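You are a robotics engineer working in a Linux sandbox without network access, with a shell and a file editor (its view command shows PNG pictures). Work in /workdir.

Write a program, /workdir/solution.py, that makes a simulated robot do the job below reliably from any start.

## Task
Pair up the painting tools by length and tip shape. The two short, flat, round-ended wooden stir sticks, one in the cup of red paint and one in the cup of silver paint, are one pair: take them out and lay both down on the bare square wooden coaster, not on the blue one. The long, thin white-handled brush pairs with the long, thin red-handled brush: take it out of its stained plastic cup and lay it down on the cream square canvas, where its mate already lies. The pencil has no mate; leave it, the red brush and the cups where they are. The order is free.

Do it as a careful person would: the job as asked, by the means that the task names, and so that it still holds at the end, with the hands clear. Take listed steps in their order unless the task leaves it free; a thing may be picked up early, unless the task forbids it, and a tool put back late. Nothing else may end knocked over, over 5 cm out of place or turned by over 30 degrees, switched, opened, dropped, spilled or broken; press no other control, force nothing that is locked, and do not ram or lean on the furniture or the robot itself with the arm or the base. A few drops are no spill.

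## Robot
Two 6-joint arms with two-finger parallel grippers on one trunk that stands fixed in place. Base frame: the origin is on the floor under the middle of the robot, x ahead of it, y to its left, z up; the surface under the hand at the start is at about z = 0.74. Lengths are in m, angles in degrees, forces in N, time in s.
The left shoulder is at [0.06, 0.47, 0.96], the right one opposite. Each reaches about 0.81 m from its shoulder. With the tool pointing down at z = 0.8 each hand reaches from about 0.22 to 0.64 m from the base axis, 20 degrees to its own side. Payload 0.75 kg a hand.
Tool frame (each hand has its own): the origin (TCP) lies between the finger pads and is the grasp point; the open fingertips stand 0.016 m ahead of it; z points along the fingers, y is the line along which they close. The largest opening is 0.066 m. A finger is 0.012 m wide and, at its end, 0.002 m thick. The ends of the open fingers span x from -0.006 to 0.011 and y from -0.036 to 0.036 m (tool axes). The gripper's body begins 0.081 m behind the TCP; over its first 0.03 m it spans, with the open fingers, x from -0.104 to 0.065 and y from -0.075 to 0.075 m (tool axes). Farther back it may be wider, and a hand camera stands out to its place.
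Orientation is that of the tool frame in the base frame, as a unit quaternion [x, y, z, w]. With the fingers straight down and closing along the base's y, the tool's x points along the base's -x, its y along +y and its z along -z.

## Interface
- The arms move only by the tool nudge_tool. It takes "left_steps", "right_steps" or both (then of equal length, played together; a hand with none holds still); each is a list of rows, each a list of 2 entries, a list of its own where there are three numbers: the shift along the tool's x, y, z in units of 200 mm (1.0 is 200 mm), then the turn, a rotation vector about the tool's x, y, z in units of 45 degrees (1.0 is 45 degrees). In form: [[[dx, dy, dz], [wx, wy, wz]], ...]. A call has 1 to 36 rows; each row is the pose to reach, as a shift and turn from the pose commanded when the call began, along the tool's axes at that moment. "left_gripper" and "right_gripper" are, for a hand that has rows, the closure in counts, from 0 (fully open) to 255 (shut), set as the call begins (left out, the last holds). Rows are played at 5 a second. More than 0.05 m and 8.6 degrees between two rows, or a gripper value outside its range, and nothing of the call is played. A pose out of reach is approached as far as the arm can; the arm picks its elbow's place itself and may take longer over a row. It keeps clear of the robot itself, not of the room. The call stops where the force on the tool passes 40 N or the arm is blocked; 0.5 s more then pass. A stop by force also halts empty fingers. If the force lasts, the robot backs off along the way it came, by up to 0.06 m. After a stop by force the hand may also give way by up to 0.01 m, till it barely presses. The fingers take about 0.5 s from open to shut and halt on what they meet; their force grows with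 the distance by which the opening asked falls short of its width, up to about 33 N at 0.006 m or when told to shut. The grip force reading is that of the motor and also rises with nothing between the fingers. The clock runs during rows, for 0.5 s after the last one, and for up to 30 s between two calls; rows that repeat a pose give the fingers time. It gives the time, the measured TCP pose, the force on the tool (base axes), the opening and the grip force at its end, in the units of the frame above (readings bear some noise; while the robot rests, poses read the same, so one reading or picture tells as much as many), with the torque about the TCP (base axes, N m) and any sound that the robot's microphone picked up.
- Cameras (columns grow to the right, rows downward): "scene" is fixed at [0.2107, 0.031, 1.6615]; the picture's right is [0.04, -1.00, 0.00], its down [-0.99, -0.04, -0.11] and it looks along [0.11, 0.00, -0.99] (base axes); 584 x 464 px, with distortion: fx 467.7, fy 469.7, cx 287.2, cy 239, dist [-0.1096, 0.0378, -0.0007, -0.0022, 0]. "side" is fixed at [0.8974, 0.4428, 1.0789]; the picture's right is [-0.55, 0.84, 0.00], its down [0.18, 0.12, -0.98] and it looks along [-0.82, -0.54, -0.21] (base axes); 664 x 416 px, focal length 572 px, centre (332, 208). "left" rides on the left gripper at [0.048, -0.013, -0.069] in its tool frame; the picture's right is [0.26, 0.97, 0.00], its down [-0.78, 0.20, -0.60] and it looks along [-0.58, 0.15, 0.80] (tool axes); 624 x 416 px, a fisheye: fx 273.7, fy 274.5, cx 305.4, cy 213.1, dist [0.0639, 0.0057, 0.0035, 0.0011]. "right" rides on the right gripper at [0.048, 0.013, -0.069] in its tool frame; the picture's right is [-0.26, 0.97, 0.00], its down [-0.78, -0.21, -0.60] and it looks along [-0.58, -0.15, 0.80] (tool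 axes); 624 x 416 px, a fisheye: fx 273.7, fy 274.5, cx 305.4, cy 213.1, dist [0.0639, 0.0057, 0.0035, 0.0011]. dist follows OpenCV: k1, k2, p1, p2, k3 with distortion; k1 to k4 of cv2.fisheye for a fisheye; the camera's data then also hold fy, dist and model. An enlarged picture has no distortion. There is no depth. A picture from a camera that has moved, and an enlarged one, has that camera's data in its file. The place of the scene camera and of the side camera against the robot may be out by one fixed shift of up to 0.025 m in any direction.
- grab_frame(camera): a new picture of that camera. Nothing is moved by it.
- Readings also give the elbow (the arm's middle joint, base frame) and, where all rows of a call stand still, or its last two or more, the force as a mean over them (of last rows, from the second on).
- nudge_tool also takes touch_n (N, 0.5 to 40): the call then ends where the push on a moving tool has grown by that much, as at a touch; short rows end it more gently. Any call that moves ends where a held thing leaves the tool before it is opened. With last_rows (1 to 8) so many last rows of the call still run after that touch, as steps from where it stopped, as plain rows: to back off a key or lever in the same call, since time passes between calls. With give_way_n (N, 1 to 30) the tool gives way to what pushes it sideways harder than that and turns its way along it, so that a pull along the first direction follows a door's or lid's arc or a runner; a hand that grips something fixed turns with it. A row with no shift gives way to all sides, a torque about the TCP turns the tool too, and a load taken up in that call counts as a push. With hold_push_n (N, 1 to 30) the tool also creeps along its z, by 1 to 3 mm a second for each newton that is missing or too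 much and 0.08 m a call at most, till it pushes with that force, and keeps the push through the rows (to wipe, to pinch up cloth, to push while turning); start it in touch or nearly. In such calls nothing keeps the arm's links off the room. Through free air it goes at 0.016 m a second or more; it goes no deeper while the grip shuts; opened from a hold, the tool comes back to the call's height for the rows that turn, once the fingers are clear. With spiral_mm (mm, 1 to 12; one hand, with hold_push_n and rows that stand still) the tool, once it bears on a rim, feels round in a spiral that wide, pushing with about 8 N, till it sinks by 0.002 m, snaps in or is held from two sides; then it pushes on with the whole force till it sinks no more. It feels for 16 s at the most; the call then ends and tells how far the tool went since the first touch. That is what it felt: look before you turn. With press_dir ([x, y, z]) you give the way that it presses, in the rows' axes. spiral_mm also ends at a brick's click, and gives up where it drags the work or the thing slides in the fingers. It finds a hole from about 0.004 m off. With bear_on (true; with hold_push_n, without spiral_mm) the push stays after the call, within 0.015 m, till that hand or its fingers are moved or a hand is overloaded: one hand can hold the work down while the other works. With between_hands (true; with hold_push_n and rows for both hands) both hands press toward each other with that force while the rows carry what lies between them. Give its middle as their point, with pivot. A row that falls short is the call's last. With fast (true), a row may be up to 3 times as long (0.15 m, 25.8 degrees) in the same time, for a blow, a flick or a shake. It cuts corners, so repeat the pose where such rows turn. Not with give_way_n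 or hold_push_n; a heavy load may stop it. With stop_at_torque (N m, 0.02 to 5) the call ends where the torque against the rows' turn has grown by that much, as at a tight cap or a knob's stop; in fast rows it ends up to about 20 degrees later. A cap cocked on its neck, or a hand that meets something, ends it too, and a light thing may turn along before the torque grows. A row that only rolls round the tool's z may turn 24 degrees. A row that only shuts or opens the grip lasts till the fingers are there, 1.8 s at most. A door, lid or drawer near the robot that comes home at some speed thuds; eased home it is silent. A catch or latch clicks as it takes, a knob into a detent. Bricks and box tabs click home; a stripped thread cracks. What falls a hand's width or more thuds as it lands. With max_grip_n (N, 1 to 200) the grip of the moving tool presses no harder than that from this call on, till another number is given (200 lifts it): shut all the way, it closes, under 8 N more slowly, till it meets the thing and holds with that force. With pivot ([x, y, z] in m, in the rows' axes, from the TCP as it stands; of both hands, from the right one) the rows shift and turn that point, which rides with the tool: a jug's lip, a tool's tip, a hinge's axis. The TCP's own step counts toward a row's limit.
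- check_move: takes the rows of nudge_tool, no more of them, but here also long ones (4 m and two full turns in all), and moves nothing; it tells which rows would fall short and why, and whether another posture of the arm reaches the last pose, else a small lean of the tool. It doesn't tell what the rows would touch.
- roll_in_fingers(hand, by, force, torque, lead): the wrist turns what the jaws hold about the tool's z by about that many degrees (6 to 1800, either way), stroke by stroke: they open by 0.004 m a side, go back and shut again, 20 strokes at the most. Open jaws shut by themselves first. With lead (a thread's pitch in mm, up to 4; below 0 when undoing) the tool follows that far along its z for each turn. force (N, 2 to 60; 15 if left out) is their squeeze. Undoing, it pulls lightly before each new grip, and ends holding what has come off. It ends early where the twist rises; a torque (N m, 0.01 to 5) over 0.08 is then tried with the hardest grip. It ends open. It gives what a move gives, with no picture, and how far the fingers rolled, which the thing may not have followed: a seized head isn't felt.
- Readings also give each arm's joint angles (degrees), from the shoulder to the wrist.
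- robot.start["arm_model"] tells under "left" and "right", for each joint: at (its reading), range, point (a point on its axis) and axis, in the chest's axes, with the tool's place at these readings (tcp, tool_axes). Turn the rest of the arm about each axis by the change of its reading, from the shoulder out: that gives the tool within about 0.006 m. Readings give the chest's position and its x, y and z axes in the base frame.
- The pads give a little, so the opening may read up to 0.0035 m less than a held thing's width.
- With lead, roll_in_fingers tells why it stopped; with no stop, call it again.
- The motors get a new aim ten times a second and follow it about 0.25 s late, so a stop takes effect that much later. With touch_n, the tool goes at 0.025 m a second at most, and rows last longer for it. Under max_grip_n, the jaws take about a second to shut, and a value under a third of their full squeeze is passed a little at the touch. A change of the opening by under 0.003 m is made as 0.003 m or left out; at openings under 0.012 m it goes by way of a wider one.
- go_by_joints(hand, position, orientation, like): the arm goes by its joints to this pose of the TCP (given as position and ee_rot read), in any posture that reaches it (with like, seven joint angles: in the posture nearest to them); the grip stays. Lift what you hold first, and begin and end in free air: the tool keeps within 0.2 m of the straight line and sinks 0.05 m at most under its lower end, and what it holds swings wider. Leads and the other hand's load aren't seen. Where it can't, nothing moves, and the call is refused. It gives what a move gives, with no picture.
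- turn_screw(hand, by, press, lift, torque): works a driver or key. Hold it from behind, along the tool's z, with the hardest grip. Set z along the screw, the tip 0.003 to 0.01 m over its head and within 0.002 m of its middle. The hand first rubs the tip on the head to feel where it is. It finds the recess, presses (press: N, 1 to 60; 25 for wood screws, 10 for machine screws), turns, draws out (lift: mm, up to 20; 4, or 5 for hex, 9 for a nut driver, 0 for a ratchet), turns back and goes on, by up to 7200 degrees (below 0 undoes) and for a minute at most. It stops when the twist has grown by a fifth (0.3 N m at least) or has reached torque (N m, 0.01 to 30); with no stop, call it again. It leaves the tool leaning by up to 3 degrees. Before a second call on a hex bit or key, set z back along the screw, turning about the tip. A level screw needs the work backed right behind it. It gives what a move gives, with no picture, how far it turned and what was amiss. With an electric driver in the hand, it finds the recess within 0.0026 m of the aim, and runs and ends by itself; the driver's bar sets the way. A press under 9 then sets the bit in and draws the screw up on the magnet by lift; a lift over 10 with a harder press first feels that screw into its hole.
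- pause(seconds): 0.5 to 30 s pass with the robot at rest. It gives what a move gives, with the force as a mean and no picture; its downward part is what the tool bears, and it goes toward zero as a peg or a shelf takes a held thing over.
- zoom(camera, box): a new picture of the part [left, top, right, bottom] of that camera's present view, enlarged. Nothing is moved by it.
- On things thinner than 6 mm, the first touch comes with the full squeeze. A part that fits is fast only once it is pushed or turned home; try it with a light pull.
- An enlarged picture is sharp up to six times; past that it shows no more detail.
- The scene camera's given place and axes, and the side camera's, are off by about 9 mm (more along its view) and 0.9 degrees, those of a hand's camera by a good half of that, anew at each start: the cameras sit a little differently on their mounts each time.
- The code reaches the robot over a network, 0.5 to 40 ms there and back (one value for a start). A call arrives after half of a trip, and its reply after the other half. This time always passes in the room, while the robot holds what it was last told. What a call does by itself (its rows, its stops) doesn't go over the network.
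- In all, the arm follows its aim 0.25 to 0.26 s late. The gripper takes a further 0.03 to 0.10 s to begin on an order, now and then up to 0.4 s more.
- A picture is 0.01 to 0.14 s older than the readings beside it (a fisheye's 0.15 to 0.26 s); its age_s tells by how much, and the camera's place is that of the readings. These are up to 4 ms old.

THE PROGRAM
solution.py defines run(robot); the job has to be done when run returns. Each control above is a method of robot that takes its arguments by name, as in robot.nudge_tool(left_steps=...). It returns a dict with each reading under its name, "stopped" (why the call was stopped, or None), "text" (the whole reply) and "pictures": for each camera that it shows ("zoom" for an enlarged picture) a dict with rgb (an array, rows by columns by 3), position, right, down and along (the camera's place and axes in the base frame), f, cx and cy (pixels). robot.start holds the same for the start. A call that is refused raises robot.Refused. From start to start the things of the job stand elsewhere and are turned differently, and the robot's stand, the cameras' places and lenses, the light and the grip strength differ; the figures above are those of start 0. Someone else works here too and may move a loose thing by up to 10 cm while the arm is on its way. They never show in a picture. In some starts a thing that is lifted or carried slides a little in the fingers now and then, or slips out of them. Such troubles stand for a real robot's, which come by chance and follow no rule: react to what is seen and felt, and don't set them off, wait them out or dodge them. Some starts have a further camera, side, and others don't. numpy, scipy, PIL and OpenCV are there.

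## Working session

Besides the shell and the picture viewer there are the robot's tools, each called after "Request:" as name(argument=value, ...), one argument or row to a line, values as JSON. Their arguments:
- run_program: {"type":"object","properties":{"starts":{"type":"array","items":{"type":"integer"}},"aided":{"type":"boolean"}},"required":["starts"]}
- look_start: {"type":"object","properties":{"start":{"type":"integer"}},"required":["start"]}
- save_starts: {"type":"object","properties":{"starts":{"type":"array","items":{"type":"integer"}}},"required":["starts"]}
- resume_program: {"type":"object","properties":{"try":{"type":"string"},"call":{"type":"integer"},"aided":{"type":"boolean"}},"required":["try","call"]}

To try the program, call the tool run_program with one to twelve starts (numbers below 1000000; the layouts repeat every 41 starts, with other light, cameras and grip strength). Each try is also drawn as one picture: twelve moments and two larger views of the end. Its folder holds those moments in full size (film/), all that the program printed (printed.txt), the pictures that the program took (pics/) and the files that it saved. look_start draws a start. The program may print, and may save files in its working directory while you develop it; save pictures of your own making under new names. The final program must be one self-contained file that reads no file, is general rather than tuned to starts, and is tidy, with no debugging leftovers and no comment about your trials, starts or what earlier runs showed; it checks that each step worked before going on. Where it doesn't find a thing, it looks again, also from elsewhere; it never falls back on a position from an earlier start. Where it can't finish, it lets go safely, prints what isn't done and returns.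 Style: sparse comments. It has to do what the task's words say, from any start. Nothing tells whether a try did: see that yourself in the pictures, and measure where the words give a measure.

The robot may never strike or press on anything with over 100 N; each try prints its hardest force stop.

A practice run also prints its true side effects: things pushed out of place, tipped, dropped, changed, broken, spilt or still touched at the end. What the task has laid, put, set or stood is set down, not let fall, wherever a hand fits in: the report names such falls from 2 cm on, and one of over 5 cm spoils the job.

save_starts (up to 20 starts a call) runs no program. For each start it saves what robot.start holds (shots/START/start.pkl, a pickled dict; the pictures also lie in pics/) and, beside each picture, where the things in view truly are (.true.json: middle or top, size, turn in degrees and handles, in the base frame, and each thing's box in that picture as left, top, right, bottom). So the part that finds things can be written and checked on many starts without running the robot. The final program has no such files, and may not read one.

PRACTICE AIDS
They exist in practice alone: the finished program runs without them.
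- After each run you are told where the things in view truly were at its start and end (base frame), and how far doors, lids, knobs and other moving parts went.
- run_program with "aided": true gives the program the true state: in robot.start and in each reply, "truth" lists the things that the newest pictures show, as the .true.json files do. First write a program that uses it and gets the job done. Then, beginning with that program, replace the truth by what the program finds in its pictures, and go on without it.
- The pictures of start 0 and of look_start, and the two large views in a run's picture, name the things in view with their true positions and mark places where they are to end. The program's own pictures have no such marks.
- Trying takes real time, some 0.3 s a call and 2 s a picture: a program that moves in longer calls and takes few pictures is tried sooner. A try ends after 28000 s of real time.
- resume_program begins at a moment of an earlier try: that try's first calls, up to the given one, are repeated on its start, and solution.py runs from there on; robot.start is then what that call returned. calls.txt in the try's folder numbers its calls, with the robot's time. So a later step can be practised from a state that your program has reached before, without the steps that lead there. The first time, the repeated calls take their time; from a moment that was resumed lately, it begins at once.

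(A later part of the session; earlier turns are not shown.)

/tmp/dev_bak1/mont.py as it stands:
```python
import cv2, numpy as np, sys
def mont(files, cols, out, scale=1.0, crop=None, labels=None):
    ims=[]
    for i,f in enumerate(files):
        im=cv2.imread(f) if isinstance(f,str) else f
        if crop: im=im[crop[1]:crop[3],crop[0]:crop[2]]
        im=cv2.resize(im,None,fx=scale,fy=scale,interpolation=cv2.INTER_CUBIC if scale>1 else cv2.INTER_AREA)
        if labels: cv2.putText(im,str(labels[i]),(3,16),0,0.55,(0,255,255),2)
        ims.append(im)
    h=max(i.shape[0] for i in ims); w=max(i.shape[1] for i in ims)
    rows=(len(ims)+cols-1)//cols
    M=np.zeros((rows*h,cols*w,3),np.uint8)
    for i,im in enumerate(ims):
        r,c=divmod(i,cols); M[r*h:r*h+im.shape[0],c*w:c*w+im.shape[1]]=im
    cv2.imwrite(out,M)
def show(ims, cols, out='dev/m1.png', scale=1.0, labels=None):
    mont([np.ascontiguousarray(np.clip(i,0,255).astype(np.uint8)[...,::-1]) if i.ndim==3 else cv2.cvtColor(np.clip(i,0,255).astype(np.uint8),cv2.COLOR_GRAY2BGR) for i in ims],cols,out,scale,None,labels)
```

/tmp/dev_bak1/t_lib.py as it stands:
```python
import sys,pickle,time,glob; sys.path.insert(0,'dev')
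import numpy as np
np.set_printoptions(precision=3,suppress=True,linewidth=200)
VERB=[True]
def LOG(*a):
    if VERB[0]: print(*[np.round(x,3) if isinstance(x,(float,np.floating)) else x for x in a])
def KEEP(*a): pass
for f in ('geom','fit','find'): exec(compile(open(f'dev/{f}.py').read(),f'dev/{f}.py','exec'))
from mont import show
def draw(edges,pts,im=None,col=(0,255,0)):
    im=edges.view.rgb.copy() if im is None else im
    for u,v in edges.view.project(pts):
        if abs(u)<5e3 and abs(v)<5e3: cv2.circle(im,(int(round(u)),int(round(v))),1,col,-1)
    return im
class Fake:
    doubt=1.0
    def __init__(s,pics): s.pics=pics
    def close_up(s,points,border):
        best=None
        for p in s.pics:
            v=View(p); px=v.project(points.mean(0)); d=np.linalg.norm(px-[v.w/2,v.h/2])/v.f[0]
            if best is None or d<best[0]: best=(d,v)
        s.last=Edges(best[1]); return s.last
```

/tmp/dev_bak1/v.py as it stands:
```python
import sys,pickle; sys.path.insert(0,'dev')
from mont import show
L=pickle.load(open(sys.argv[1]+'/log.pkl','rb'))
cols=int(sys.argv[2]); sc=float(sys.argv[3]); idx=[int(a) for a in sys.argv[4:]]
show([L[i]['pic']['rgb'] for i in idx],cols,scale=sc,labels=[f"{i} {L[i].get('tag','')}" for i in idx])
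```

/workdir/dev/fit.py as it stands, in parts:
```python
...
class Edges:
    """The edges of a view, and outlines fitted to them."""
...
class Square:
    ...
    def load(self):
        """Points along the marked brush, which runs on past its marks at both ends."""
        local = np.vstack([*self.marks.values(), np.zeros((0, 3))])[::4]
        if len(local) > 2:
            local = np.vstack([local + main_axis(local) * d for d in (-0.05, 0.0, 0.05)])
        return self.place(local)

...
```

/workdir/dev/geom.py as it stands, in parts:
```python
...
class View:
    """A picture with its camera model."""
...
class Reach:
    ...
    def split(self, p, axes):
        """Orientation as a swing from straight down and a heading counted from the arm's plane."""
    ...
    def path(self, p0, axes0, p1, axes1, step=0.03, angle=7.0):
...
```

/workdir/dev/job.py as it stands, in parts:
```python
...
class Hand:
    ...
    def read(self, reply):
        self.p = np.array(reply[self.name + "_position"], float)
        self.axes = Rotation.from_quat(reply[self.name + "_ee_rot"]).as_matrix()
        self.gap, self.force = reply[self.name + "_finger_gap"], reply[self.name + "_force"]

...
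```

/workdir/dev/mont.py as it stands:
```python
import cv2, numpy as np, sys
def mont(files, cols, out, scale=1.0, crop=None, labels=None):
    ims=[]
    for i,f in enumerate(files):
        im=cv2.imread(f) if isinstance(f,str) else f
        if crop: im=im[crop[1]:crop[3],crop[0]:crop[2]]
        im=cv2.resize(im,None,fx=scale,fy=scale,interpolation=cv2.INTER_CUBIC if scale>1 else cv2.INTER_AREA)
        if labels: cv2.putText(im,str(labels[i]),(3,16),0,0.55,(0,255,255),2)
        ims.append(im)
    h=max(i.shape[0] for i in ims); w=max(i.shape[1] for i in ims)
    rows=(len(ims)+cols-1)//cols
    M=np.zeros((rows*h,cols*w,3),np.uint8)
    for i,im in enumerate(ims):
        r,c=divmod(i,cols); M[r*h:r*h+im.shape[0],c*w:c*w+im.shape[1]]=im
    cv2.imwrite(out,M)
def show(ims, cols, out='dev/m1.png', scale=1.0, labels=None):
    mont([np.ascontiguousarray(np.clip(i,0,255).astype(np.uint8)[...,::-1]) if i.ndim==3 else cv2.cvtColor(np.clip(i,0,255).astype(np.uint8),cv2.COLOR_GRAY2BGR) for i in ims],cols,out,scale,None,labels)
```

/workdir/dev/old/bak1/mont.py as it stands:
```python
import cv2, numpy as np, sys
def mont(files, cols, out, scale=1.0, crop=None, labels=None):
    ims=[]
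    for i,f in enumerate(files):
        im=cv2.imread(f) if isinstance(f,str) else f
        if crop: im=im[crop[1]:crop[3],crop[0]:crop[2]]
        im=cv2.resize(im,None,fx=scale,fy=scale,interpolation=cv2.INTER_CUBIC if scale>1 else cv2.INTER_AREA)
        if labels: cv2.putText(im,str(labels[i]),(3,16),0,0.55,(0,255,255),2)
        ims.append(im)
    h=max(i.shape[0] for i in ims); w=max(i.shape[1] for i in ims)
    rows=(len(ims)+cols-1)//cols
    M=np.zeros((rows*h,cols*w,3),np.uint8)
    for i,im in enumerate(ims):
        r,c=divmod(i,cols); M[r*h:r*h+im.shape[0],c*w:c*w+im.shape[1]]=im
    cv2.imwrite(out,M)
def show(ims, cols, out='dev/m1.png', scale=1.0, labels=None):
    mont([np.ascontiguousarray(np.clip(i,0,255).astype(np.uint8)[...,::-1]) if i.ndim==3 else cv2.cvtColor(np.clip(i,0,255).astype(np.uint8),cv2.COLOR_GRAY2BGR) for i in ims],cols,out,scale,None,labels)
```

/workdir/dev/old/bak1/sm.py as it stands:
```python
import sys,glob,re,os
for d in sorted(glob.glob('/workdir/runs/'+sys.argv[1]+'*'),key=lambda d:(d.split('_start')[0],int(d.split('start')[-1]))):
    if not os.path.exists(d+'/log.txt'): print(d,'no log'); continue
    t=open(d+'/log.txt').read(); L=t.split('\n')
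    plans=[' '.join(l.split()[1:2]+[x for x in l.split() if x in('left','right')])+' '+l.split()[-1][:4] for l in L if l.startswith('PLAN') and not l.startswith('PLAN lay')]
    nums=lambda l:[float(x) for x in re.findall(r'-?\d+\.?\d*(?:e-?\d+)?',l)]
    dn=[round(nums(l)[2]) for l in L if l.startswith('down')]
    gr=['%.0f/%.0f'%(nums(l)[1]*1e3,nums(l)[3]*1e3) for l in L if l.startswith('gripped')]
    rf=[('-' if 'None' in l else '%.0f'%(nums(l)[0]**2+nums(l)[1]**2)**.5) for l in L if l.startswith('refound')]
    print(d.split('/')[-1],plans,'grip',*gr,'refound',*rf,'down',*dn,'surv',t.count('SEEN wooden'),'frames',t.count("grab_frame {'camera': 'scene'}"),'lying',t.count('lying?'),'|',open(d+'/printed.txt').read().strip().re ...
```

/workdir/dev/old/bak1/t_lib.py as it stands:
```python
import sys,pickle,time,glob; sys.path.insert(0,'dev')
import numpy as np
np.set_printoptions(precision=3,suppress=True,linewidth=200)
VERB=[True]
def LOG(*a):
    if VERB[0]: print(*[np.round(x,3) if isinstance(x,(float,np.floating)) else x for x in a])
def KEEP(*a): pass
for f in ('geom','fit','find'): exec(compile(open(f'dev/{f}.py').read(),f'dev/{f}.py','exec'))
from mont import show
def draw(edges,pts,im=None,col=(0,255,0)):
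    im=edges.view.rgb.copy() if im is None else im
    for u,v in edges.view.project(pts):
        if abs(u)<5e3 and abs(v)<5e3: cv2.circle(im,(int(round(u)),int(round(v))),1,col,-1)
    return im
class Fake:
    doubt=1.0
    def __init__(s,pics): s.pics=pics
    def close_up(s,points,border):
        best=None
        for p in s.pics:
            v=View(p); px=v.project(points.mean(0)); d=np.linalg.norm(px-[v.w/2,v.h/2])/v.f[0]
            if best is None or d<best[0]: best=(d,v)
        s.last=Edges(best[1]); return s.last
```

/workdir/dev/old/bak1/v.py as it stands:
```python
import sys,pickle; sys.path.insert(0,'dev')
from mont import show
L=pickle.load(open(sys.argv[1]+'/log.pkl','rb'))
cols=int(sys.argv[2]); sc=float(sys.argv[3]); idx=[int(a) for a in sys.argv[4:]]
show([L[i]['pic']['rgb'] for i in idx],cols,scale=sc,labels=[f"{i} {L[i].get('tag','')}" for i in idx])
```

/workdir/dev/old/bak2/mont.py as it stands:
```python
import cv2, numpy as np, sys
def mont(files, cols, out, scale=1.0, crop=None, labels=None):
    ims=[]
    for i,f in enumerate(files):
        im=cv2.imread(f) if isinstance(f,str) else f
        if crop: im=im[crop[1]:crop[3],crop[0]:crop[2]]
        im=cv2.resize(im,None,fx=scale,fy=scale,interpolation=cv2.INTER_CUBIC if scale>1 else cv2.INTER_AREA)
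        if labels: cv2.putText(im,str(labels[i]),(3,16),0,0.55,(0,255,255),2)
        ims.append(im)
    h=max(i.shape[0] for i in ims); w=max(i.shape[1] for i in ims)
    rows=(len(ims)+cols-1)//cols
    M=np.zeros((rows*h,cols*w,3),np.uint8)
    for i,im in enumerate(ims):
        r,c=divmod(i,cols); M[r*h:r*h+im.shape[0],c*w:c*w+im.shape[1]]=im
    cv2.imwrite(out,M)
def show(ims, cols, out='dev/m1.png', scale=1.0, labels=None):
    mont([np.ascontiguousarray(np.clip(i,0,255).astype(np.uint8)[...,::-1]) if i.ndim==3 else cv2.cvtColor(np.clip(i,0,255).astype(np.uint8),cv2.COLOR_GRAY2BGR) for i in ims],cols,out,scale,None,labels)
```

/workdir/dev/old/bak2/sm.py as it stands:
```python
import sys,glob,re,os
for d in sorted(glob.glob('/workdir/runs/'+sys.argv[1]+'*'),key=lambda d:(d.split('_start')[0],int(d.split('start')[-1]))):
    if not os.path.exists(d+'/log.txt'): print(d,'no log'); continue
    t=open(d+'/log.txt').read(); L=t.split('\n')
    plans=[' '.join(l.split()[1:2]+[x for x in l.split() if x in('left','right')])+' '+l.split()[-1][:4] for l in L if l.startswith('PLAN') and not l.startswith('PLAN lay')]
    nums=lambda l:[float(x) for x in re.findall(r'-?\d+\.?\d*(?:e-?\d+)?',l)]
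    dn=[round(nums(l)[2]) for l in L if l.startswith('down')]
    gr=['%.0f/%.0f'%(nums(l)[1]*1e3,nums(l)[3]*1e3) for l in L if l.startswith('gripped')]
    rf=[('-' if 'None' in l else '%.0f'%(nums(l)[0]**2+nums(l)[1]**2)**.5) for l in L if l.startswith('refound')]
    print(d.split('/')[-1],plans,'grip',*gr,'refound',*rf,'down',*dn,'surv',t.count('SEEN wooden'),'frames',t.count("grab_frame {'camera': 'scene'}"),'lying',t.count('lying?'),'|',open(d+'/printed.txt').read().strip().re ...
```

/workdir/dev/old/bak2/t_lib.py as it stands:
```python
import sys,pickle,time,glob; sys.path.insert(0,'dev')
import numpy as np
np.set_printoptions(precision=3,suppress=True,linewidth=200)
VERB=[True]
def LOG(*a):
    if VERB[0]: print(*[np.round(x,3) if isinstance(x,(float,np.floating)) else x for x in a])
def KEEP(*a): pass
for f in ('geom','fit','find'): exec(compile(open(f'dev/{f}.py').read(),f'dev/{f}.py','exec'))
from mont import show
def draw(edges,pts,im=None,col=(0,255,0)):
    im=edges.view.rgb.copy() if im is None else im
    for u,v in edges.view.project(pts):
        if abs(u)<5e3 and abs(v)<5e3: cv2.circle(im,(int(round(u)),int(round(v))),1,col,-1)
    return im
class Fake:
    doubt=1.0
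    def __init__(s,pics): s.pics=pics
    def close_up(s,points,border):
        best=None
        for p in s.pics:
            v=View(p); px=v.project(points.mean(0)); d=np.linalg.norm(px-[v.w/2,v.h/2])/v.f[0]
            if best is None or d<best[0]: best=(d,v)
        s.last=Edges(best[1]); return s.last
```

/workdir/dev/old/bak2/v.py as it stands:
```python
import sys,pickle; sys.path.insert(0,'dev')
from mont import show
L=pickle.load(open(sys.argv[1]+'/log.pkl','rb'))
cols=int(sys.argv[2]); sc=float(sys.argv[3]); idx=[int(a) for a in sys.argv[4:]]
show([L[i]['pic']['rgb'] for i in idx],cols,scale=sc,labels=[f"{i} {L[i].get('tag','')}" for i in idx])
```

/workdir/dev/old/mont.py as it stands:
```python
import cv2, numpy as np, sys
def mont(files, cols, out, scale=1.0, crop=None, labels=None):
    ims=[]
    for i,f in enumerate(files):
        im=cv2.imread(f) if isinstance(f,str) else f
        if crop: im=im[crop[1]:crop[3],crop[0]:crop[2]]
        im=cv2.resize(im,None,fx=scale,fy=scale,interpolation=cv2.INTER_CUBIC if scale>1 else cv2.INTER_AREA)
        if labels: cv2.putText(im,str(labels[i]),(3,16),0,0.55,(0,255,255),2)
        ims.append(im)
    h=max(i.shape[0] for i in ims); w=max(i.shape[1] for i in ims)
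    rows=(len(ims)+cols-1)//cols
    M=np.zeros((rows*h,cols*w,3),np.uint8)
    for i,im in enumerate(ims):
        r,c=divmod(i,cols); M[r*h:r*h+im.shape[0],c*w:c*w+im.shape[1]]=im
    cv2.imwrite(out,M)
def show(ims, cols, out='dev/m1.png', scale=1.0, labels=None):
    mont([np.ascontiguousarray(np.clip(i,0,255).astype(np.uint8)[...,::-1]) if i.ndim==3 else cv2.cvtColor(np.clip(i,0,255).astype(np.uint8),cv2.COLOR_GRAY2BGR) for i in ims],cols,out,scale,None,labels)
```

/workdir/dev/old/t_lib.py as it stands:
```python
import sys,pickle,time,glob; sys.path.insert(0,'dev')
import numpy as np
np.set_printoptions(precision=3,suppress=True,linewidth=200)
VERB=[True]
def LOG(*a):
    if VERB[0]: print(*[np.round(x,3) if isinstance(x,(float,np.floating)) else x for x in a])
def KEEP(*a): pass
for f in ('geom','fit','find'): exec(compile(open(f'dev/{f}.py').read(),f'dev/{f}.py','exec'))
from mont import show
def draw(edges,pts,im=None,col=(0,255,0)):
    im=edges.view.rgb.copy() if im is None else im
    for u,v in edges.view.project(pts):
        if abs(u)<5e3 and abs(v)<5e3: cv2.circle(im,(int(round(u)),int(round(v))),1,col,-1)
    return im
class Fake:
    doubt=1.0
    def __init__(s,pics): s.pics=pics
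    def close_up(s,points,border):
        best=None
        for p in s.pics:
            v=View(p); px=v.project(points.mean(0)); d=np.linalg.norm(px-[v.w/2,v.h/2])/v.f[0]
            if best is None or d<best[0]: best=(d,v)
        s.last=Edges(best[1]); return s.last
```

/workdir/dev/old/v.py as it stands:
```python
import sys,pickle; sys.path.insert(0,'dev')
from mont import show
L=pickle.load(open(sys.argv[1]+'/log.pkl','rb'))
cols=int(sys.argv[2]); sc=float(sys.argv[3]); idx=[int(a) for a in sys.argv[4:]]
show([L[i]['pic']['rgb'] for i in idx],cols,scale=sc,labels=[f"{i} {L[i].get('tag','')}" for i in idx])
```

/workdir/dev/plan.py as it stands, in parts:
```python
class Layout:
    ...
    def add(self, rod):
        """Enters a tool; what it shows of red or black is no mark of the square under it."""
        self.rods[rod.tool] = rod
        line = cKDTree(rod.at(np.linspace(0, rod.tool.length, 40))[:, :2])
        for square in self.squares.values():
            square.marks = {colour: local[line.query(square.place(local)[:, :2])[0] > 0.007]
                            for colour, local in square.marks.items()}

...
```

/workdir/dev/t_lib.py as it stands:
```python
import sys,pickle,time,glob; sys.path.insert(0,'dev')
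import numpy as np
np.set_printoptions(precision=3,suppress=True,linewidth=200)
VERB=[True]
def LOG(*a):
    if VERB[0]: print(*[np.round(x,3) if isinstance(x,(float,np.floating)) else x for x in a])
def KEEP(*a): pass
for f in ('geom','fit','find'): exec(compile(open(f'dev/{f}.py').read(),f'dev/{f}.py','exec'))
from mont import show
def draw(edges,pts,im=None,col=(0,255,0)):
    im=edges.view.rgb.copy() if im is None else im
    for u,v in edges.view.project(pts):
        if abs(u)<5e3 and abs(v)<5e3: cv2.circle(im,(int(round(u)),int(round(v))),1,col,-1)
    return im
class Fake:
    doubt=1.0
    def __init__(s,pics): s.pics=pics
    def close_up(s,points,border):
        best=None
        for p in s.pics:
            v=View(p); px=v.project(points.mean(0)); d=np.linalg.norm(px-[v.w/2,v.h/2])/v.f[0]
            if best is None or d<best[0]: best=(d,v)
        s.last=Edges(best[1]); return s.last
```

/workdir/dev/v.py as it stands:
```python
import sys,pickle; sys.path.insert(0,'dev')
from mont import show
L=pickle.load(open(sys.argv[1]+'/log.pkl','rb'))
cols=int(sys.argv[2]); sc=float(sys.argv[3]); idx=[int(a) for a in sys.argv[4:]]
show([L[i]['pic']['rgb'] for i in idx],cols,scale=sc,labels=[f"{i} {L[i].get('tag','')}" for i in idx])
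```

```bash
cd /workdir && python3 dev/sm.py 031 v; grep -nE "^(SEEN|PLAN|down|gripped|refound|DROP|register|TEXT|carry)" runs/031_start137/log.txt | sed -E 's/ +/ /g' | cut -c1-150 | head -70
```

```text
031_start135 surv 4 frames 5 
   white l 62/50/0.0/0.0/0.028 c0.85 g5.2/51/-1 rf6 dn2 
   silver r 54/20/0.0/0.0/0.028 c0.58 g8.6/23/2 rf6 dn1 
   red l 62/20/0.0/0.0/0.028 c0.30 g8.3/23/5 rf6 dn1
031_start137 surv 15 frames 29 
   silver r 58/20/0.0/0.0/0.028 c12.2 g8.5/21/3 rf33 dn27 
   white l 70/50/0.0/0.0/0.028 c0.97 g5.1/50/2 rf30 dn-4 
   silver l -102/97/0/0.0/0.028 c43.5 
   red r 38/20/0.0/0.0/0.028 c8.81 g8.8/22/5 rf196 rf- rf- dn-17 
   red NOPLAN(50) 
   silver l -102/97/0/0.0/0.028 c52.7 [ stopped in row 5 (left hand): the force on the tool passed its limit ] 
   silver l -102/97/0/4.0/0.028 c55.8 [ stopped in row 3 (left hand): the force on the tool passed its limit ] 
   silver l -102/97/0/-4.0/0.028 c61.3 
   silver l -102/97/0/0.0/0.028 c67.0 
   silver l -102/97/0/4.0/0.028 c72.4 
   silver l -102/97/0/4.0/0.028 c71.7 
   silver l 102/97/0/-4.0/0.028 c76.2
031_start206 surv 8 frames 14 
   white l 62/50/0.0/0.0/0.028 c0.86 g5.7/52/2 rf12 dn-1 
   silver r 62/20/0.0/0.0/0.028 c11.4 g7.3/22/0 rf30 dn22 
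   red NOPLAN(26) g7.4/23/3 dn-2 
   silver r 66/14/0/0.0/0.028 c36.1 g8.5/11/4 rf17 dn-1 
   red r -102/57/12/0.0/0.028 c8.29 
   red l 114/97/0/4.0/0.028 c18.9 
   red r -124/78/0/-4.0/0.028 c9.77 g8.5/72/17 rf18 dn1
344:SEEN wooden coaster [ 0.652 -0.209 0.746] 3 False
345:SEEN canvas [0.372 0.247 0.776] 88 False
346:SEEN silver stir stick [ 0.403 -0.113 0.791] 96 True False
347:SEEN red stir stick [0.368 0.054 0.791] 39 True False
348:PLAN silver stir stick 20 right 58 0.02 0.0/0.0/0.028 [ 0.649 -0.222 0.746] 348.3891 0.0 12.2794
352:register [-21.912 -13.011 -3.067] [-21.912 -13.011 0. ]
363:gripped 0.0085 0.0206 58.9172 0.003
366:PLAN lay silver stir stick [ 0.619 -0.215 0.746] 58.3891 0.0 10.069
367:carry heights [112 112 109 107 104 56 42 42 42 42 42 42 38 38 32 29 29 29]
379:refound [32.864 -3.505 -3.566] 2.127
380:register [32.864 -3.505 -3.566] [ 9.52 -16.516 0. ]
384:down [ 5.119 3.473 26.89 ] [ 0.651 -0.219 0.742] 60.5161
832:SEEN canvas [0.372 0.247 0.776] 88 False
833:SEEN wooden coaster [ 0.581 -0.056 0.746] 41 False
834:SEEN red stir stick [0.378 0.038 0.791] 39 True False
835:SEEN silver stir stick [ 0.772 -0.479 0.741] -7 False False
836:SEEN white brush [0.569 0.147 0.814] -161 True False
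837:PLAN white brush 14 left 70 0.05 0.0/0.0/0.028 [0.376 0.208 0.776] 6.224 0.0 0.9715
841:register [-14.249 6.665 2.265] [-4.728 -9.852 0. ]
852:gripped 0.0051 0.0501 70.481 0.0015
855:PLAN lay white brush [0.362 0.215 0.776] 6.224 0.0 0.7411
856:carry heights [98 98 98 97 95 92 80 68 58 54 43 40 30 21 21 21 21 21 21 21 21 21 18 1 0 0 0 0 0 0]
861:refound [-14. -26. 0.] 0.0
862:register [-14. -26. 0.] [-18.728 -29.764 0. ]
870:down [ 3.069 -5.051 -4.428] [0.348 0.189 0.776] 6.224
1069:SEEN wooden coaster [ 0.575 -0.046 0.746] 43 False
1070:SEEN canvas [0.373 0.25 0.776] -2 False
1071:SEEN white brush [0.345 0.175 0.744] 8 False True
1072:SEEN red stir stick [0.349 0.024 0.791] 39 True False
1073:SEEN silver stir stick [0.361 0.24 0.741] 10 False False
1074:PLAN silver stir stick 43 left -102 0.0969 0/0.0/0.028 [ 0.584 -0.036 0.746] 137.9944 16.0 43.5802
1344:SEEN wooden coaster [ 0.686 -0.23 0.746] 7 False
1345:SEEN canvas [0.373 0.25 0.776] -1 False
1346:SEEN white brush [0.344 0.175 0.744] 8 False True
1347:SEEN red stir stick [0.349 0.024 0.791] 39 True False
1348:SEEN silver stir stick [ 0.69 -0.208 0.747] 57 False True
1349:PLAN red stir stick 32 right 38 0.02 0.0/0.0/0.028 [ 0.699 -0.239 0.746] 56.625 16.0 8.8106
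1353:register [-0.436 17.279 -0.677] [-19.164 -12.484 0. ]
1362:gripped 0.0088 0.0216 37.3381 0.0046
1365:PLAN lay red stir stick [ 0.701 -0.227 0.746] 406.625 16.0 7.832
1366:carry heights [94 94 93 92 91 60 30 30 30 30 30 30 30 30 30 30 30 30 30 30 30 30 30 30 30 30 30 30 30 30 30 30]
1379:refound [-117.439 157.144 8.227] 37.2987
1511:SEEN wooden coaster [ 0.185 -0.534 0.746] 0 False
1512:SEEN white brush [0.344 0.192 0.744] 8 False False
1513:PLAN lay red stir stick [ 0.192 -0.545 0.746] 214.702 16.0 18.9499
1514:carry heights [97 97 97 97 97 97 97 97 97 97 97 97 97 97 97 97 97 97 97 97 97 97 97 97 97 97 97 97 97 97 97 94 91]
1528:refound None inf
1605:SEEN wooden coaster [ 0.185 -0.536 0.746] 0 False
1606:SEEN white brush [0.344 0.192 0.744] 8 False False
1607:PLAN lay red stir stick [ 0.192 -0.547 0.746] 214.6786 16.0 18.9052
1608:carry heights [97 97 97 97 97 97 97 97 97 97 97 97 97 97 97 97 97 97 97 97 97 97 97 97 97 97 97 97 97 97 97 94 91]
1622:refound None inf
1631:down [ -5.858 0.822 -16.682] [ 0.192 -0.547 0.746] 214.6786
1981:SEEN wooden coaster [ 0.686 -0.231 0.746] 8 False
1982:SEEN canvas [0.373 0.249 0.776] -1 False
1983:SEEN white brush [0.344 0.192 0.744] 8 False True
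1984:SEEN red stir stick [0.354 0.296 0.741] 1 False False
1985:SEEN silver stir stick [ 0.69 -0.208 0.747] 57 False True
1986:PLAN red stir stick 50
2308:SEEN wooden coaster [ 0.575 -0.046 0.746] 43 False
2309:SEEN canvas [0.373 0.249 0.776] -1 False
2310:SEEN white brush [0.344 0.192 0.744] 8 False True
2311:SEEN silver stir stick [0.339 0.237 0.741] 10 False False
2312:SEEN red stir stick [0.379 0.301 0.741] -4 False False
2313:PLAN silver stir stick 42 left -102 0.0969 0/0.0/0.028 [ 0.565 -0.054 0.746] 127.9839 16.0 52.71
2323:TEXT left joints allow a turn about the tool's z of: [30.0, -310.0] | stops so far: 1, the hardest at 40 N | stopped in row 5 (left hand): the fo
2610:SEEN wooden coaster [ 0.575 -0.046 0.746] 43 False
2611:SEEN canvas [0.372 0.25 0.776] -2 False
2612:SEEN white brush [0.373 0.196 0.744] 8 False True
2613:SEEN silver stir stick [0.371 0.242 0.741] 11 False False
```

```bash
cd /workdir && grep -nE "guess wood|square wood|guess canv|square canv|grab_frame|True \[" runs/031_start137/log.txt | sed -E 's/ +/ /g' | cut -c1-170 | head -44;  python3 dev/v.py runs/031_start137 4 0.7 0 1 2 3 4 5 6 7
```

```text
3: pic 0 call 3 grab_frame {'camera': 'scene'}
5: guess wooden coaster 0.6671 [ 0.652 -0.208 0.746]
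7: square wooden coaster [ 0.652 -0.208 0.746] [-0.392 -3.306 -4.272] [ 0.628 -0.129 0.389] [0.973 0.561 0.275 0.413] 0.7056
8: guess wooden coaster 0.6397 [ 0.57 -0.537 0.746]
10: square wooden coaster [ 0.57 -0.537 0.746] [ 1.931 -4.757 -0.663] [ 0.341 -0.349 0.198] [0.464 0.4 0.218 0.334] 0.9491
11: guess wooden coaster 0.6139 [ 0.205 -0.578 0.746]
13: square wooden coaster [ 0.205 -0.578 0.746] [ -6.157 -2.945 -11.771] [-0.016 -0.771 -0.367] [0.998 0.023 0.996 0.04 ] 0.7828
14: guess canvas 0.9507 [0.368 0.172 0.776]
16: square canvas [0.368 0.172 0.776] [ 1.314 -6.112 3.681] [ 0.016 -0.018 -0.438] [0. 0.65 1. 0.123] 0.9796
17: guess canvas 0.8308 [ 0.365 -0.227 0.776]
19: square canvas [ 0.365 -0.227 0.776] [ 0.791 -2.435 2.297] [-0.014 0.004 -0.371] [0. 0.124 1. 0. ] 0.9974
20: guess canvas 0.8292 [ 0.365 -0.177 0.776]
22: square canvas [ 0.365 -0.177 0.776] [ 0.665 -1.578 1.009] [-0.026 0.013 -0.351] [0. 0.153 1. 0. ] 0.9382
25: candidate white brush True [0.577 0.17 0.814] -161 60 0.3488
61: candidate silver stir stick True [ 0.403 -0.113 0.791] 96 54 0.7064
64: candidate silver stir stick True [0.269 0.205 0.791] 116 54 0.2396
67: candidate silver stir stick True [ 0.63 -0.288 0.791] -40 54 0.2434
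103: candidate red stir stick True [0.368 0.054 0.791] 39 54 0.8707
104: pic 28 call 31 grab_frame {'camera': 'scene'}
106: guess canvas 0.9528 [0.368 0.172 0.776]
108: square canvas [0.368 0.172 0.776] [ 0.655 -3.491 1.596] [-0. 0.031 -0.433] [0.011 0.637 1. 0.093] 1.0
109: guess canvas 0.8312 [ 0.365 -0.23 0.776]
111: square canvas [ 0.365 -0.23 0.776] [ 0.408 -1.298 1.246] [-0.002 -0.006 -0.377] [0. 0.121 1. 0. ] 1.0
112: guess canvas 0.8288 [ 0.365 -0.177 0.776]
114: square canvas [ 0.365 -0.177 0.776] [ 0.639 -1.427 0.863] [-0.05 0.037 -0.333] [0. 0.164 1. 0. ] 0.9387
117: candidate white brush True [0.577 0.17 0.814] -161 60 0.3461
152: pic 41 call 45 grab_frame {'camera': 'right'}
154: pic 42 call 46 grab_frame {'camera': 'right'}
156: guess canvas 0.757 [ 0.455 -0.188 0.776]
158: square canvas [ 0.455 -0.188 0.776] [2.481 1.169 3.449] [3.926 0.174 0.536] [0.423 0.183 0.789 0.295] 0.864
159: guess canvas 0.7349 [0.363 0.19 0.776]
161: square canvas [0.363 0.19 0.776] [-4.901 -0.348 -2.573] [ 0.376 2.136 -3.837] [0.439 0.244 0.29 0.307] 0.8965
162: guess canvas 0.719 [ 0.41 -0.1 0.776]
164: square canvas [ 0.41 -0.1 0.776] [-0.048 -4.211 7.866] [-1.735 -0.697 3.463] [0.505 0.116 0.097 0.141] 0.956
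167: candidate white brush True [ 0.48 -0.305 0.814] -30 60 0.1
203: pic 55 call 61 grab_frame {'camera': 'left'}
205: pic 56 call 62 grab_frame {'camera': 'left'}
207: guess canvas 0.9774 [0.382 0.248 0.776]
209: square canvas [0.382 0.248 0.776] [-9.412 2.959 -3.603] [ 0.167 -1.514 -1.305] [0.868 0.995 0.978 0.866] 0.9184
210: guess canvas 0.8333 [0.38 0.34 0.776]
213: candidate white brush True [0.667 0.164 0.814] 19 60 0.3832
249: pic 67 call 75 grab_frame {'camera': 'right'}
251: guess canvas 0.82 [ 0.338 -0.232 0.776]
253: square canvas [ 0.338 -0.232 0.776] [-0.98 0.7 -3.9 ] [-0.945 1.598 1.479] [0.054 0.291 0.997 0.008] 1.0
```

View /workdir/dev/m1.png

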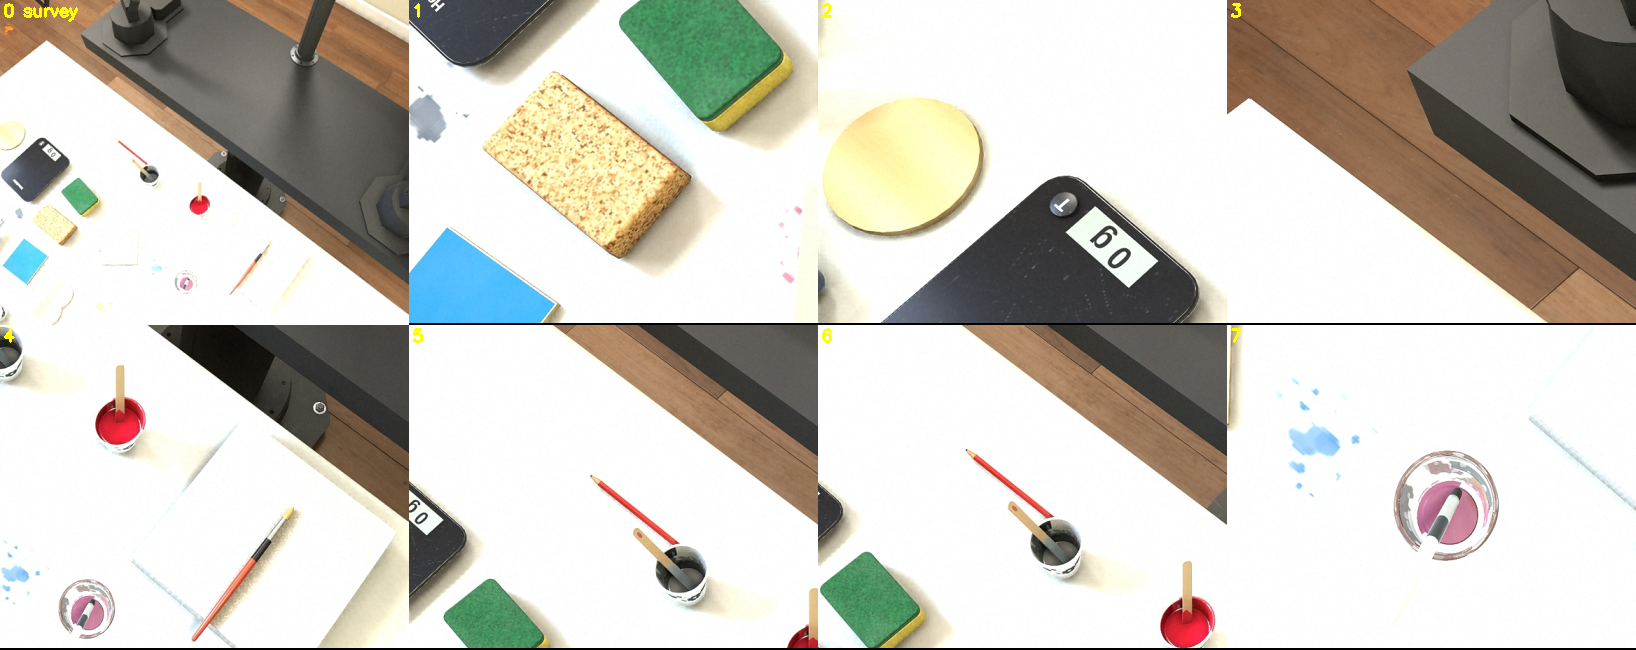

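```bash
cd /workdir && cat > dev/sq_stats.py <<'E'
import glob,re,json,numpy as np
nums=lambda l:[float(x) for x in re.findall(r'-?\d+\.?\d*(?:e-?\d+)?',l)]
N={'wooden':'square coaster','canvas':'stretched canvas'}
rows=[]
for d in sorted(glob.glob('runs/0[0-9]*')):
    try: L=open(d+'/log.txt').read().split('\n')
    except: continue
    if int(d[5:8])<9: continue
    s=int(d.split('start')[-1])%41
    T=json.load(open(f'shots/{s}/pics/000_scene.true.json')); T=T['things'] if isinstance(T,dict) else T
    T={t['name']:t for t in T}
    for i,l in enumerate(L):
        if l.startswith('  square') and 'zoom' in L[i-1]:
            cam=re.search(r"'camera': '(\w+)'",L[i-1]).group(1); k=l.split()[1]; n=nums(l)
            if N[k] not in T: continue
            ok=np.hypot(n[0]-T[N[k]]['centre'][0],n[1]-T[N[k]]['centre'][1])<0.05
            sd=np.array(n[-5:-1]); rows.append((k,ok,cam[0],d[5:],L[i-1].split()[1],round(sd.sum()+2*min(sd.min(),.25),2),sd.round(2).tolist(),round(n[-1],2)))
for k in N:
    for ok in (True,False):
      for scene in (True,False):
        R=[r for r in rows if r[0]==k and r[1]==ok and (r[2]=='s')==scene and (ok or r[-1]>0.5)]
        R.sort(key=lambda r:r[5]*(1 if ok else -1)); seen=set(); print(k,ok,'scene' if scene else 'hand',len(R))
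        for r in R:
            if r[3].split('start')[1] not in seen and len(seen)<5: seen.add(r[3].split('start')[1]); print('   ',*r[2:])
E
python3 dev/sq_stats.py; grep -hE "marks" runs/024_start{56,62}/log.txt
```

```text
wooden True scene 508
    s 023_start21 60 3.87 [1.0, 0.9, 0.62, 0.85] 0.89
    s 031_start135 71 3.95 [0.97, 0.88, 0.82, 0.78] 0.85
    s 010_start16 30 3.97 [0.89, 0.71, 0.91, 0.96] 0.88
    s 010_start19 29 3.97 [0.85, 0.81, 0.89, 0.91] 0.85
    s 024_start55 30 3.97 [0.8, 0.97, 0.8, 0.9] 0.85
wooden True hand 59
    l 020_start21 247 1.2 [0.62, 0.58, 0.0, 0.0] 0.84
    l 023_start27 259 2.77 [0.94, 0.92, 0.0, 0.91] 1.0
    l 031_start137 317 2.97 [0.99, 1.0, 0.0, 0.99] 1.0
    r 031_start206 331 4.06 [0.79, 1.0, 0.78, 0.99] 0.88
    r 023_start7 150 4.29 [0.98, 0.9, 0.97, 0.94] 0.94
wooden False scene 100
    s 024_start62 1 4.48 [1.0, 1.0, 1.0, 0.99] 1.0
    s 024_start64 1 4.45 [0.99, 0.99, 0.98, 0.99] 1.0
    s 023_start2 22 4.44 [0.99, 0.98, 0.99, 0.98] 1.0
    s 031_start206 1 3.03 [0.75, 0.56, 0.74, 0.48] 0.59
    s 031_start137 1 2.72 [0.97, 0.56, 0.28, 0.41] 0.71
wooden False hand 60
    r 023_start2 62 4.34 [0.91, 1.0, 0.97, 0.97] 0.98
    r 023_start7 211 3.57 [0.99, 0.47, 0.86, 0.75] 1.0
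    r 031_start137 1040 3.51 [0.99, 0.32, 0.99, 0.72] 0.96
    r 020_start21 258 3.22 [0.74, 0.5, 0.73, 0.75] 1.0
    r 023_start27 246 3.02 [0.97, 0.6, 0.56, 0.39] 0.96
canvas True scene 496
    s 031_start137 291 1.44 [0.22, 0.06, 0.4, 0.63] 0.92
    s 024_start58 31 3.24 [0.09, 0.97, 1.0, 1.0] 0.86
    s 010_start24 2 3.43 [0.85, 0.81, 0.88, 0.39] 0.92
    s 020_start26 74 3.48 [0.18, 0.99, 1.0, 0.95] 0.88
    s 024_start61 82 3.48 [0.18, 0.97, 1.0, 0.98] 0.9
canvas True hand 21
    l 024_start60 68 4.1 [1.0, 0.99, 0.97, 0.65] 0.91
    l 031_start137 623 4.1 [0.82, 0.99, 0.96, 0.83] 0.88
    l 031_start206 68 4.1 [0.66, 0.98, 0.99, 0.97] 0.91
    l 024_start61 66 4.19 [1.0, 0.99, 0.97, 0.73] 0.91
canvas False scene 90
    s 020_start21 192 4.37 [0.88, 1.0, 1.0, 0.99] 0.9
    s 024_start62 2 3.54 [0.61, 0.93, 0.62, 0.89] 0.92
    s 031_start137 983 2.15 [0.12, 0.3, 1.0, 0.48] 0.97
canvas False hand 91
    l 024_start60 205 2.75 [0.84, 0.47, 0.7, 0.25] 0.88
    l 024_start61 42 2.61 [0.83, 0.48, 0.63, 0.23] 1.0
    l 031_start135 46 2.61 [0.23, 0.81, 0.33, 0.78] 0.9
    r 031_start206 30 2.54 [0.3, 0.58, 0.29, 0.87] 0.94
    r 031_start137 732 2.07 [0.42, 0.2, 0.75, 0.29] 0.88
  marks [0.01  0.002 0.004] 0.044 0.2269
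  marks [ 0.002 -0.03   0.004] 0.0878 0.2069
  marks [ 0.01  -0.024  0.004] 0.1037 0.2301
  marks [0.008 0.002 0.004] 0.0769 0.246
```

```bash
cd /workdir && for s in 56 62 64; do grep -E "^(SEEN|register|refound)" runs/024_start$s/log.txt | head -8 | sed -E 's/ +/ /g'| cut -c1-110; echo; done; python3 - <<'E'
import sys,pickle,re; sys.path.insert(0,'dev')
from mont import show
ims=[];lab=[]
for r,i in (('031_start206',1),('023_start7',211),('031_start137',1040),('020_start21',258),('023_start27',246),('024_start62',2)):
    L=pickle.load(open(f'runs/{r}/log.pkl','rb')); ims.append(L[i]['pic']['rgb']); lab.append(f'{r} {i}')
for r in ('024_start56','024_start62'):
    L=pickle.load(open(f'runs/{r}/log.pkl','rb')); k=[x for x in L if x['tag'].startswith('hover white')][0]; ims.append(k['pic']['rgb']); lab.append(r+' hover')
show(ims,4,scale=0.68,labels=lab)
E
```

```text
SEEN wooden coaster [ 0.616 -0.089 0.746] 78 False
SEEN canvas [0.382 0.254 0.776] 0 False
SEEN white brush [0.575 0.164 0.814] -161 True False
SEEN silver stir stick [ 0.407 -0.119 0.791] 98 True False
SEEN red stir stick [0.37 0.046 0.791] 40 True False
register [-20.399 -3.203 -1.264] [-20.399 -3.203 0. ]
refound None inf
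SEEN wooden coaster [ 0.595 -0.092 0.746] 78 False

SEEN wooden coaster [ 0.507 -0.069 0.746] 41 False
SEEN canvas [0.326 0.259 0.776] 0 False
SEEN white brush [0.523 0.17 0.814] -158 True False
SEEN silver stir stick [ 0.353 -0.119 0.791] 100 True False
SEEN red stir stick [0.316 0.049 0.791] 39 True False
register [24.34 31.092 -2.348] [24.34 31.092 0. ]
refound None inf
SEEN wooden coaster [ 0.532 -0.038 0.746] 41 False

SEEN wooden coaster [ 0.548 -0.192 0.746] 60 False
SEEN canvas [0.264 0.131 0.776] 0 False
SEEN white brush [0.459 0.038 0.814] -162 True False
SEEN silver stir stick [ 0.286 -0.247 0.791] 101 True False
SEEN red stir stick [ 0.25 -0.08 0.791] 39 True False
register [42.376 19.453 2.695] [42.376 19.453 0. ]
refound [2. 0. 0.] 0.0
register [2. 0. 0.] [44.376 19.453 0. ]
```

View /workdir/dev/m1.png

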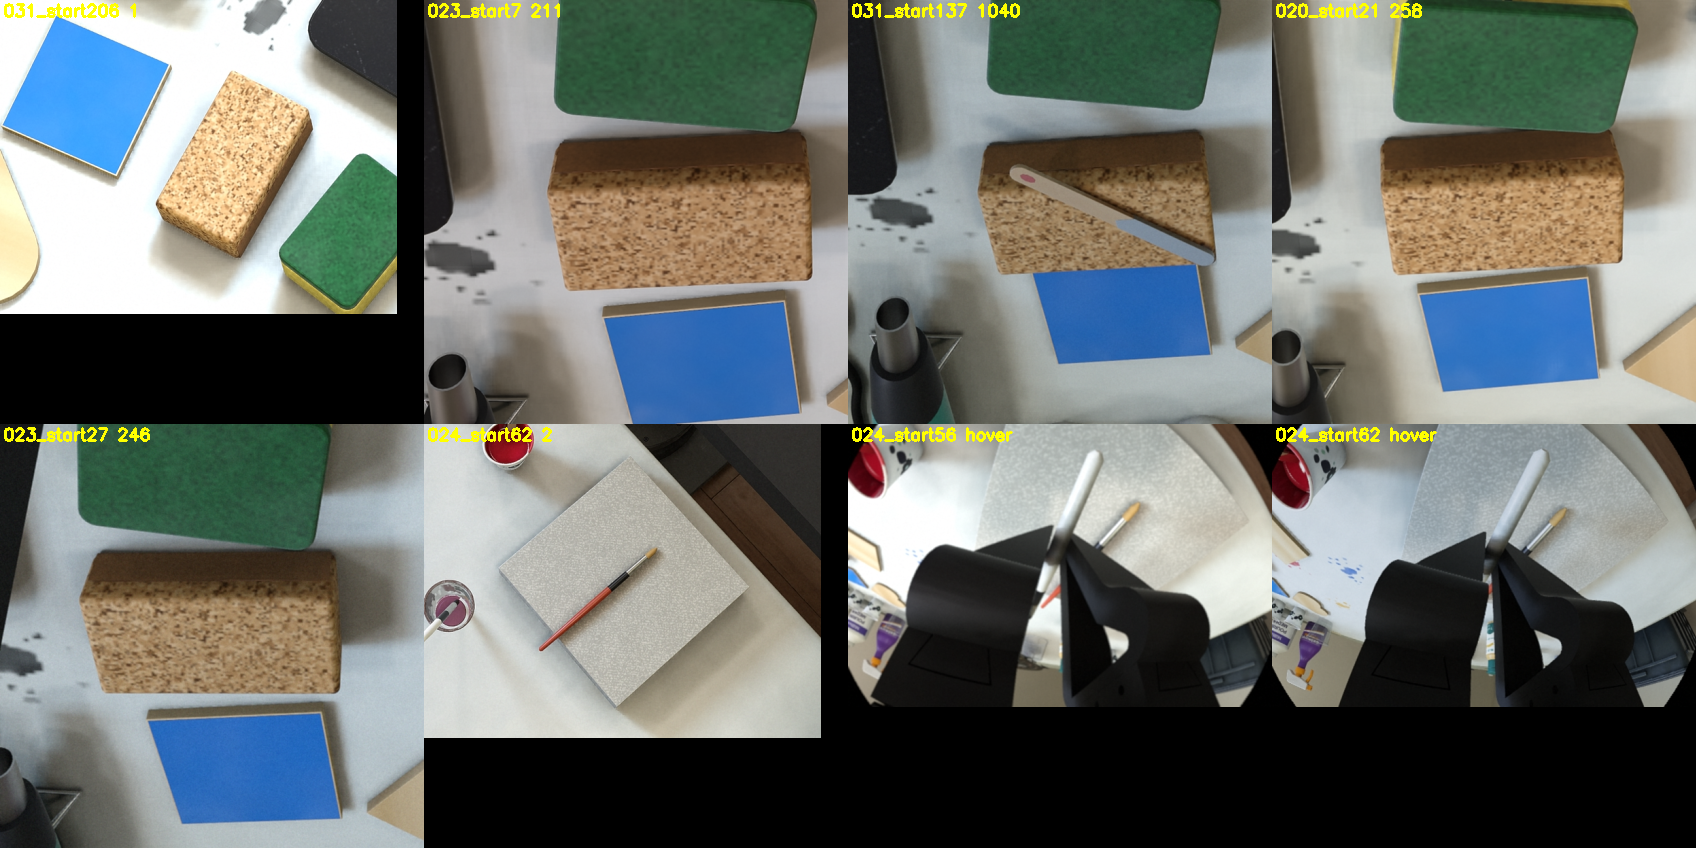

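```bash
cd /workdir && cat > /tmp/plain.py <<'E'
exec(open('dev/t_lib.py').read())
import re,json
nums=lambda l:[float(x) for x in re.findall(r'-?\d+\.?\d*(?:e-?\d+)?',l)]
rows=[]
for d in sorted(glob.glob('runs/0[0-9]*')):
    if int(d[5:8])<20: continue
    try: L=open(d+'/log.txt').read().split('\n')
    except: continue
    s=int(d.split('start')[-1])%41
    T=json.load(open(f'shots/{s}/pics/000_scene.true.json')); T=T['things'] if isinstance(T,dict) else T
    T={t['name']:t for t in T}
    if 'square coaster' not in T: continue
    P=pickle.load(open(d+'/log.pkl','rb')); k=0
    for i,l in enumerate(L):
        if l.startswith('  square wooden') and 'zoom' in L[i-1]:
            n=nums(l); sd=np.array(n[-5:-1])
            if sd.sum()<2.2 or n[-1]<0.45: continue
            k+=1
            if k>14: break
            ok=np.hypot(n[0]-T['square coaster']['centre'][0],n[1]-T['square coaster']['centre'][1])<0.075
            j=int(L[i-1].split()[1]); e=Edges(View(P[j]['pic'])); h,w=e.view.h,e.view.w; r=int(0.13*w)
            g=np.sqrt((e.gx**2+e.gy**2).sum(2))[h//2-r:h//2+r,w//2-r:w//2+r]
            rows.append((ok,round(float(np.median(g)),4),round(float(np.percentile(g,30)),4),d[5:],j,P[j]['cam']))
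    del P
for ok in (True,False):
    R=sorted([r for r in rows if r[0]==ok],key=lambda r:-r[1] if ok else r[1]); print(ok,len(R)); [print('  ',r[1:]) for r in R[:7]]
E
python3 /tmp/plain.py; python3 - <<'E'
import glob,re,collections
C=collections.Counter()
for d in sorted(glob.glob('/workdir/runs/02[0-9]*')+glob.glob('/workdir/runs/03*')):
    L=open(d+'/log.txt').read().split('\n')
    for i,l in enumerate(L):
        if l.startswith('down'):
            k=i-1; n=0
            while not L[k].startswith(('refound','register','carry')): n+=L[k].startswith('  move'); k-=1
            C[n]+=1
            if n>=8: print(d,n,l[:40])
print(sorted(C.items()))
E
```

```text
True 257
   (0.0095, 0.0065, '021_start51', 30, 'scene')
   (0.0089, 0.0059, '024_start56', 36, 'scene')
   (0.0087, 0.0059, '024_start57', 38, 'scene')
   (0.008, 0.0052, '021_start50', 36, 'scene')
   (0.0079, 0.0054, '021_start28', 30, 'scene')
   (0.0079, 0.0058, '021_start51', 22, 'scene')
   (0.0079, 0.0053, '024_start63', 30, 'scene')
False 25
   (0.0035, 0.0025, '023_start2', 22, 'scene')
   (0.0036, 0.0025, '023_start2', 31, 'scene')
   (0.0052, 0.0037, '031_start137', 97, 'scene')
   (0.0052, 0.0037, '031_start137', 123, 'scene')
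   (0.0059, 0.0041, '031_start137', 355, 'scene')
   (0.006, 0.0041, '031_start137', 337, 'scene')
   (0.006, 0.0042, '031_start137', 372, 'scene')
/workdir/runs/023_start7 8 down [ 2.363 -3.793 -9.754] [0.3   0.154
/workdir/runs/024_start64 8 down [ 2.532 -0.856 -6.241] [0.301 0.111
/workdir/runs/031_start137 8 down [ -5.858   0.822 -16.682] [ 0.192 -
[(2, 1), (3, 7), (4, 39), (5, 40), (6, 15), (7, 8), (8, 3)]
```

```bash
cd /workdir && sed -i 's/R\[:7\]/(R[:3] if ok else R[8:])/' /tmp/plain.py && python3 /tmp/plain.py; grep -B9 -m1 "^down" runs/024_start64/log.txt | sed -E 's/ +/ /g' | cut -c1-130
```

```text
True 257
   (0.0095, 0.0065, '021_start51', 30, 'scene')
   (0.0089, 0.0059, '024_start56', 36, 'scene')
   (0.0087, 0.0059, '024_start57', 38, 'scene')
False 25
   (0.0077, 0.0043, '023_start2', 39, 'scene')
   (0.0077, 0.0042, '023_start2', 101, 'scene')
   (0.0077, 0.0042, '023_start2', 115, 'scene')
   (0.0079, 0.0056, '023_start2', 126, 'right')
   (0.0084, 0.0058, '023_start2', 62, 'right')
   (0.0099, 0.0067, '023_start2', 87, 'right')
   (0.0363, 0.023, '023_start2', 151, 'right')
   (0.0365, 0.0123, '031_start206', 1, 'scene')
   (0.0374, 0.013, '031_start206', 75, 'scene')
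   (0.041, 0.021, '031_start137', 330, 'right')
   (0.0434, 0.0277, '031_start137', 1, 'scene')
   (0.0442, 0.03, '023_start27', 73, 'right')
   (0.0473, 0.025, '031_start206', 95, 'scene')
   (0.0474, 0.025, '031_start206', 86, 'scene')
   (0.0474, 0.025, '031_start206', 109, 'scene')
   (0.0482, 0.0303, '031_start206', 2, 'scene')
   (0.0486, 0.0307, '031_start206', 76, 'scene')
register [2. 0. 0.] [44.376 19.453 0. ]
 move left 3 [0.334 0.103 0.818] [ 0.164 -3.311 7.517] 0.9963 0.0059 [0.6, -2.9, 5.2] None 38.0
 move left 2 [0.334 0.105 0.812] [ 0.796 -3.367 6.976] 1.0615 0.0059 [-3.2, 3.1, 2.5] None 39.0
 move left 4 [0.335 0.105 0.8 ] [ 2.129 -3.523 7.635] 0.9821 0.0059 [1.9, -2.9, 6.2] None 40.3
 move left 2 [0.335 0.105 0.797] [ 2.429 -3.723 8.235] 0.9821 0.0059 [2.1, -3.1, 4.8] None 41.2
 move left 2 [0.336 0.104 0.793] [ 2.729 -3.923 8.235] 0.9821 0.0059 [2.1, -3.4, 4.5] None 42.1
 move left 2 [0.336 0.104 0.791] [ 2.929 -4.123 10.035] 1.1607 0.0059 [0.9, -2.9, 3.8] None 43.0
 move left 2 [0.336 0.104 0.788] [ 3.129 -4.123 11.035] 1.319 0.0059 [4.1, -4.1, 4.4] None 44.0
 move left 2 [0.336 0.104 0.786] [ 3.329 -4.223 13.735] 1.478 0.0059 [1.3, -0.3, 13.3] None 44.9
down [ 2.532 -0.856 -6.241] [0.301 0.111 0.776] 168.9003
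```

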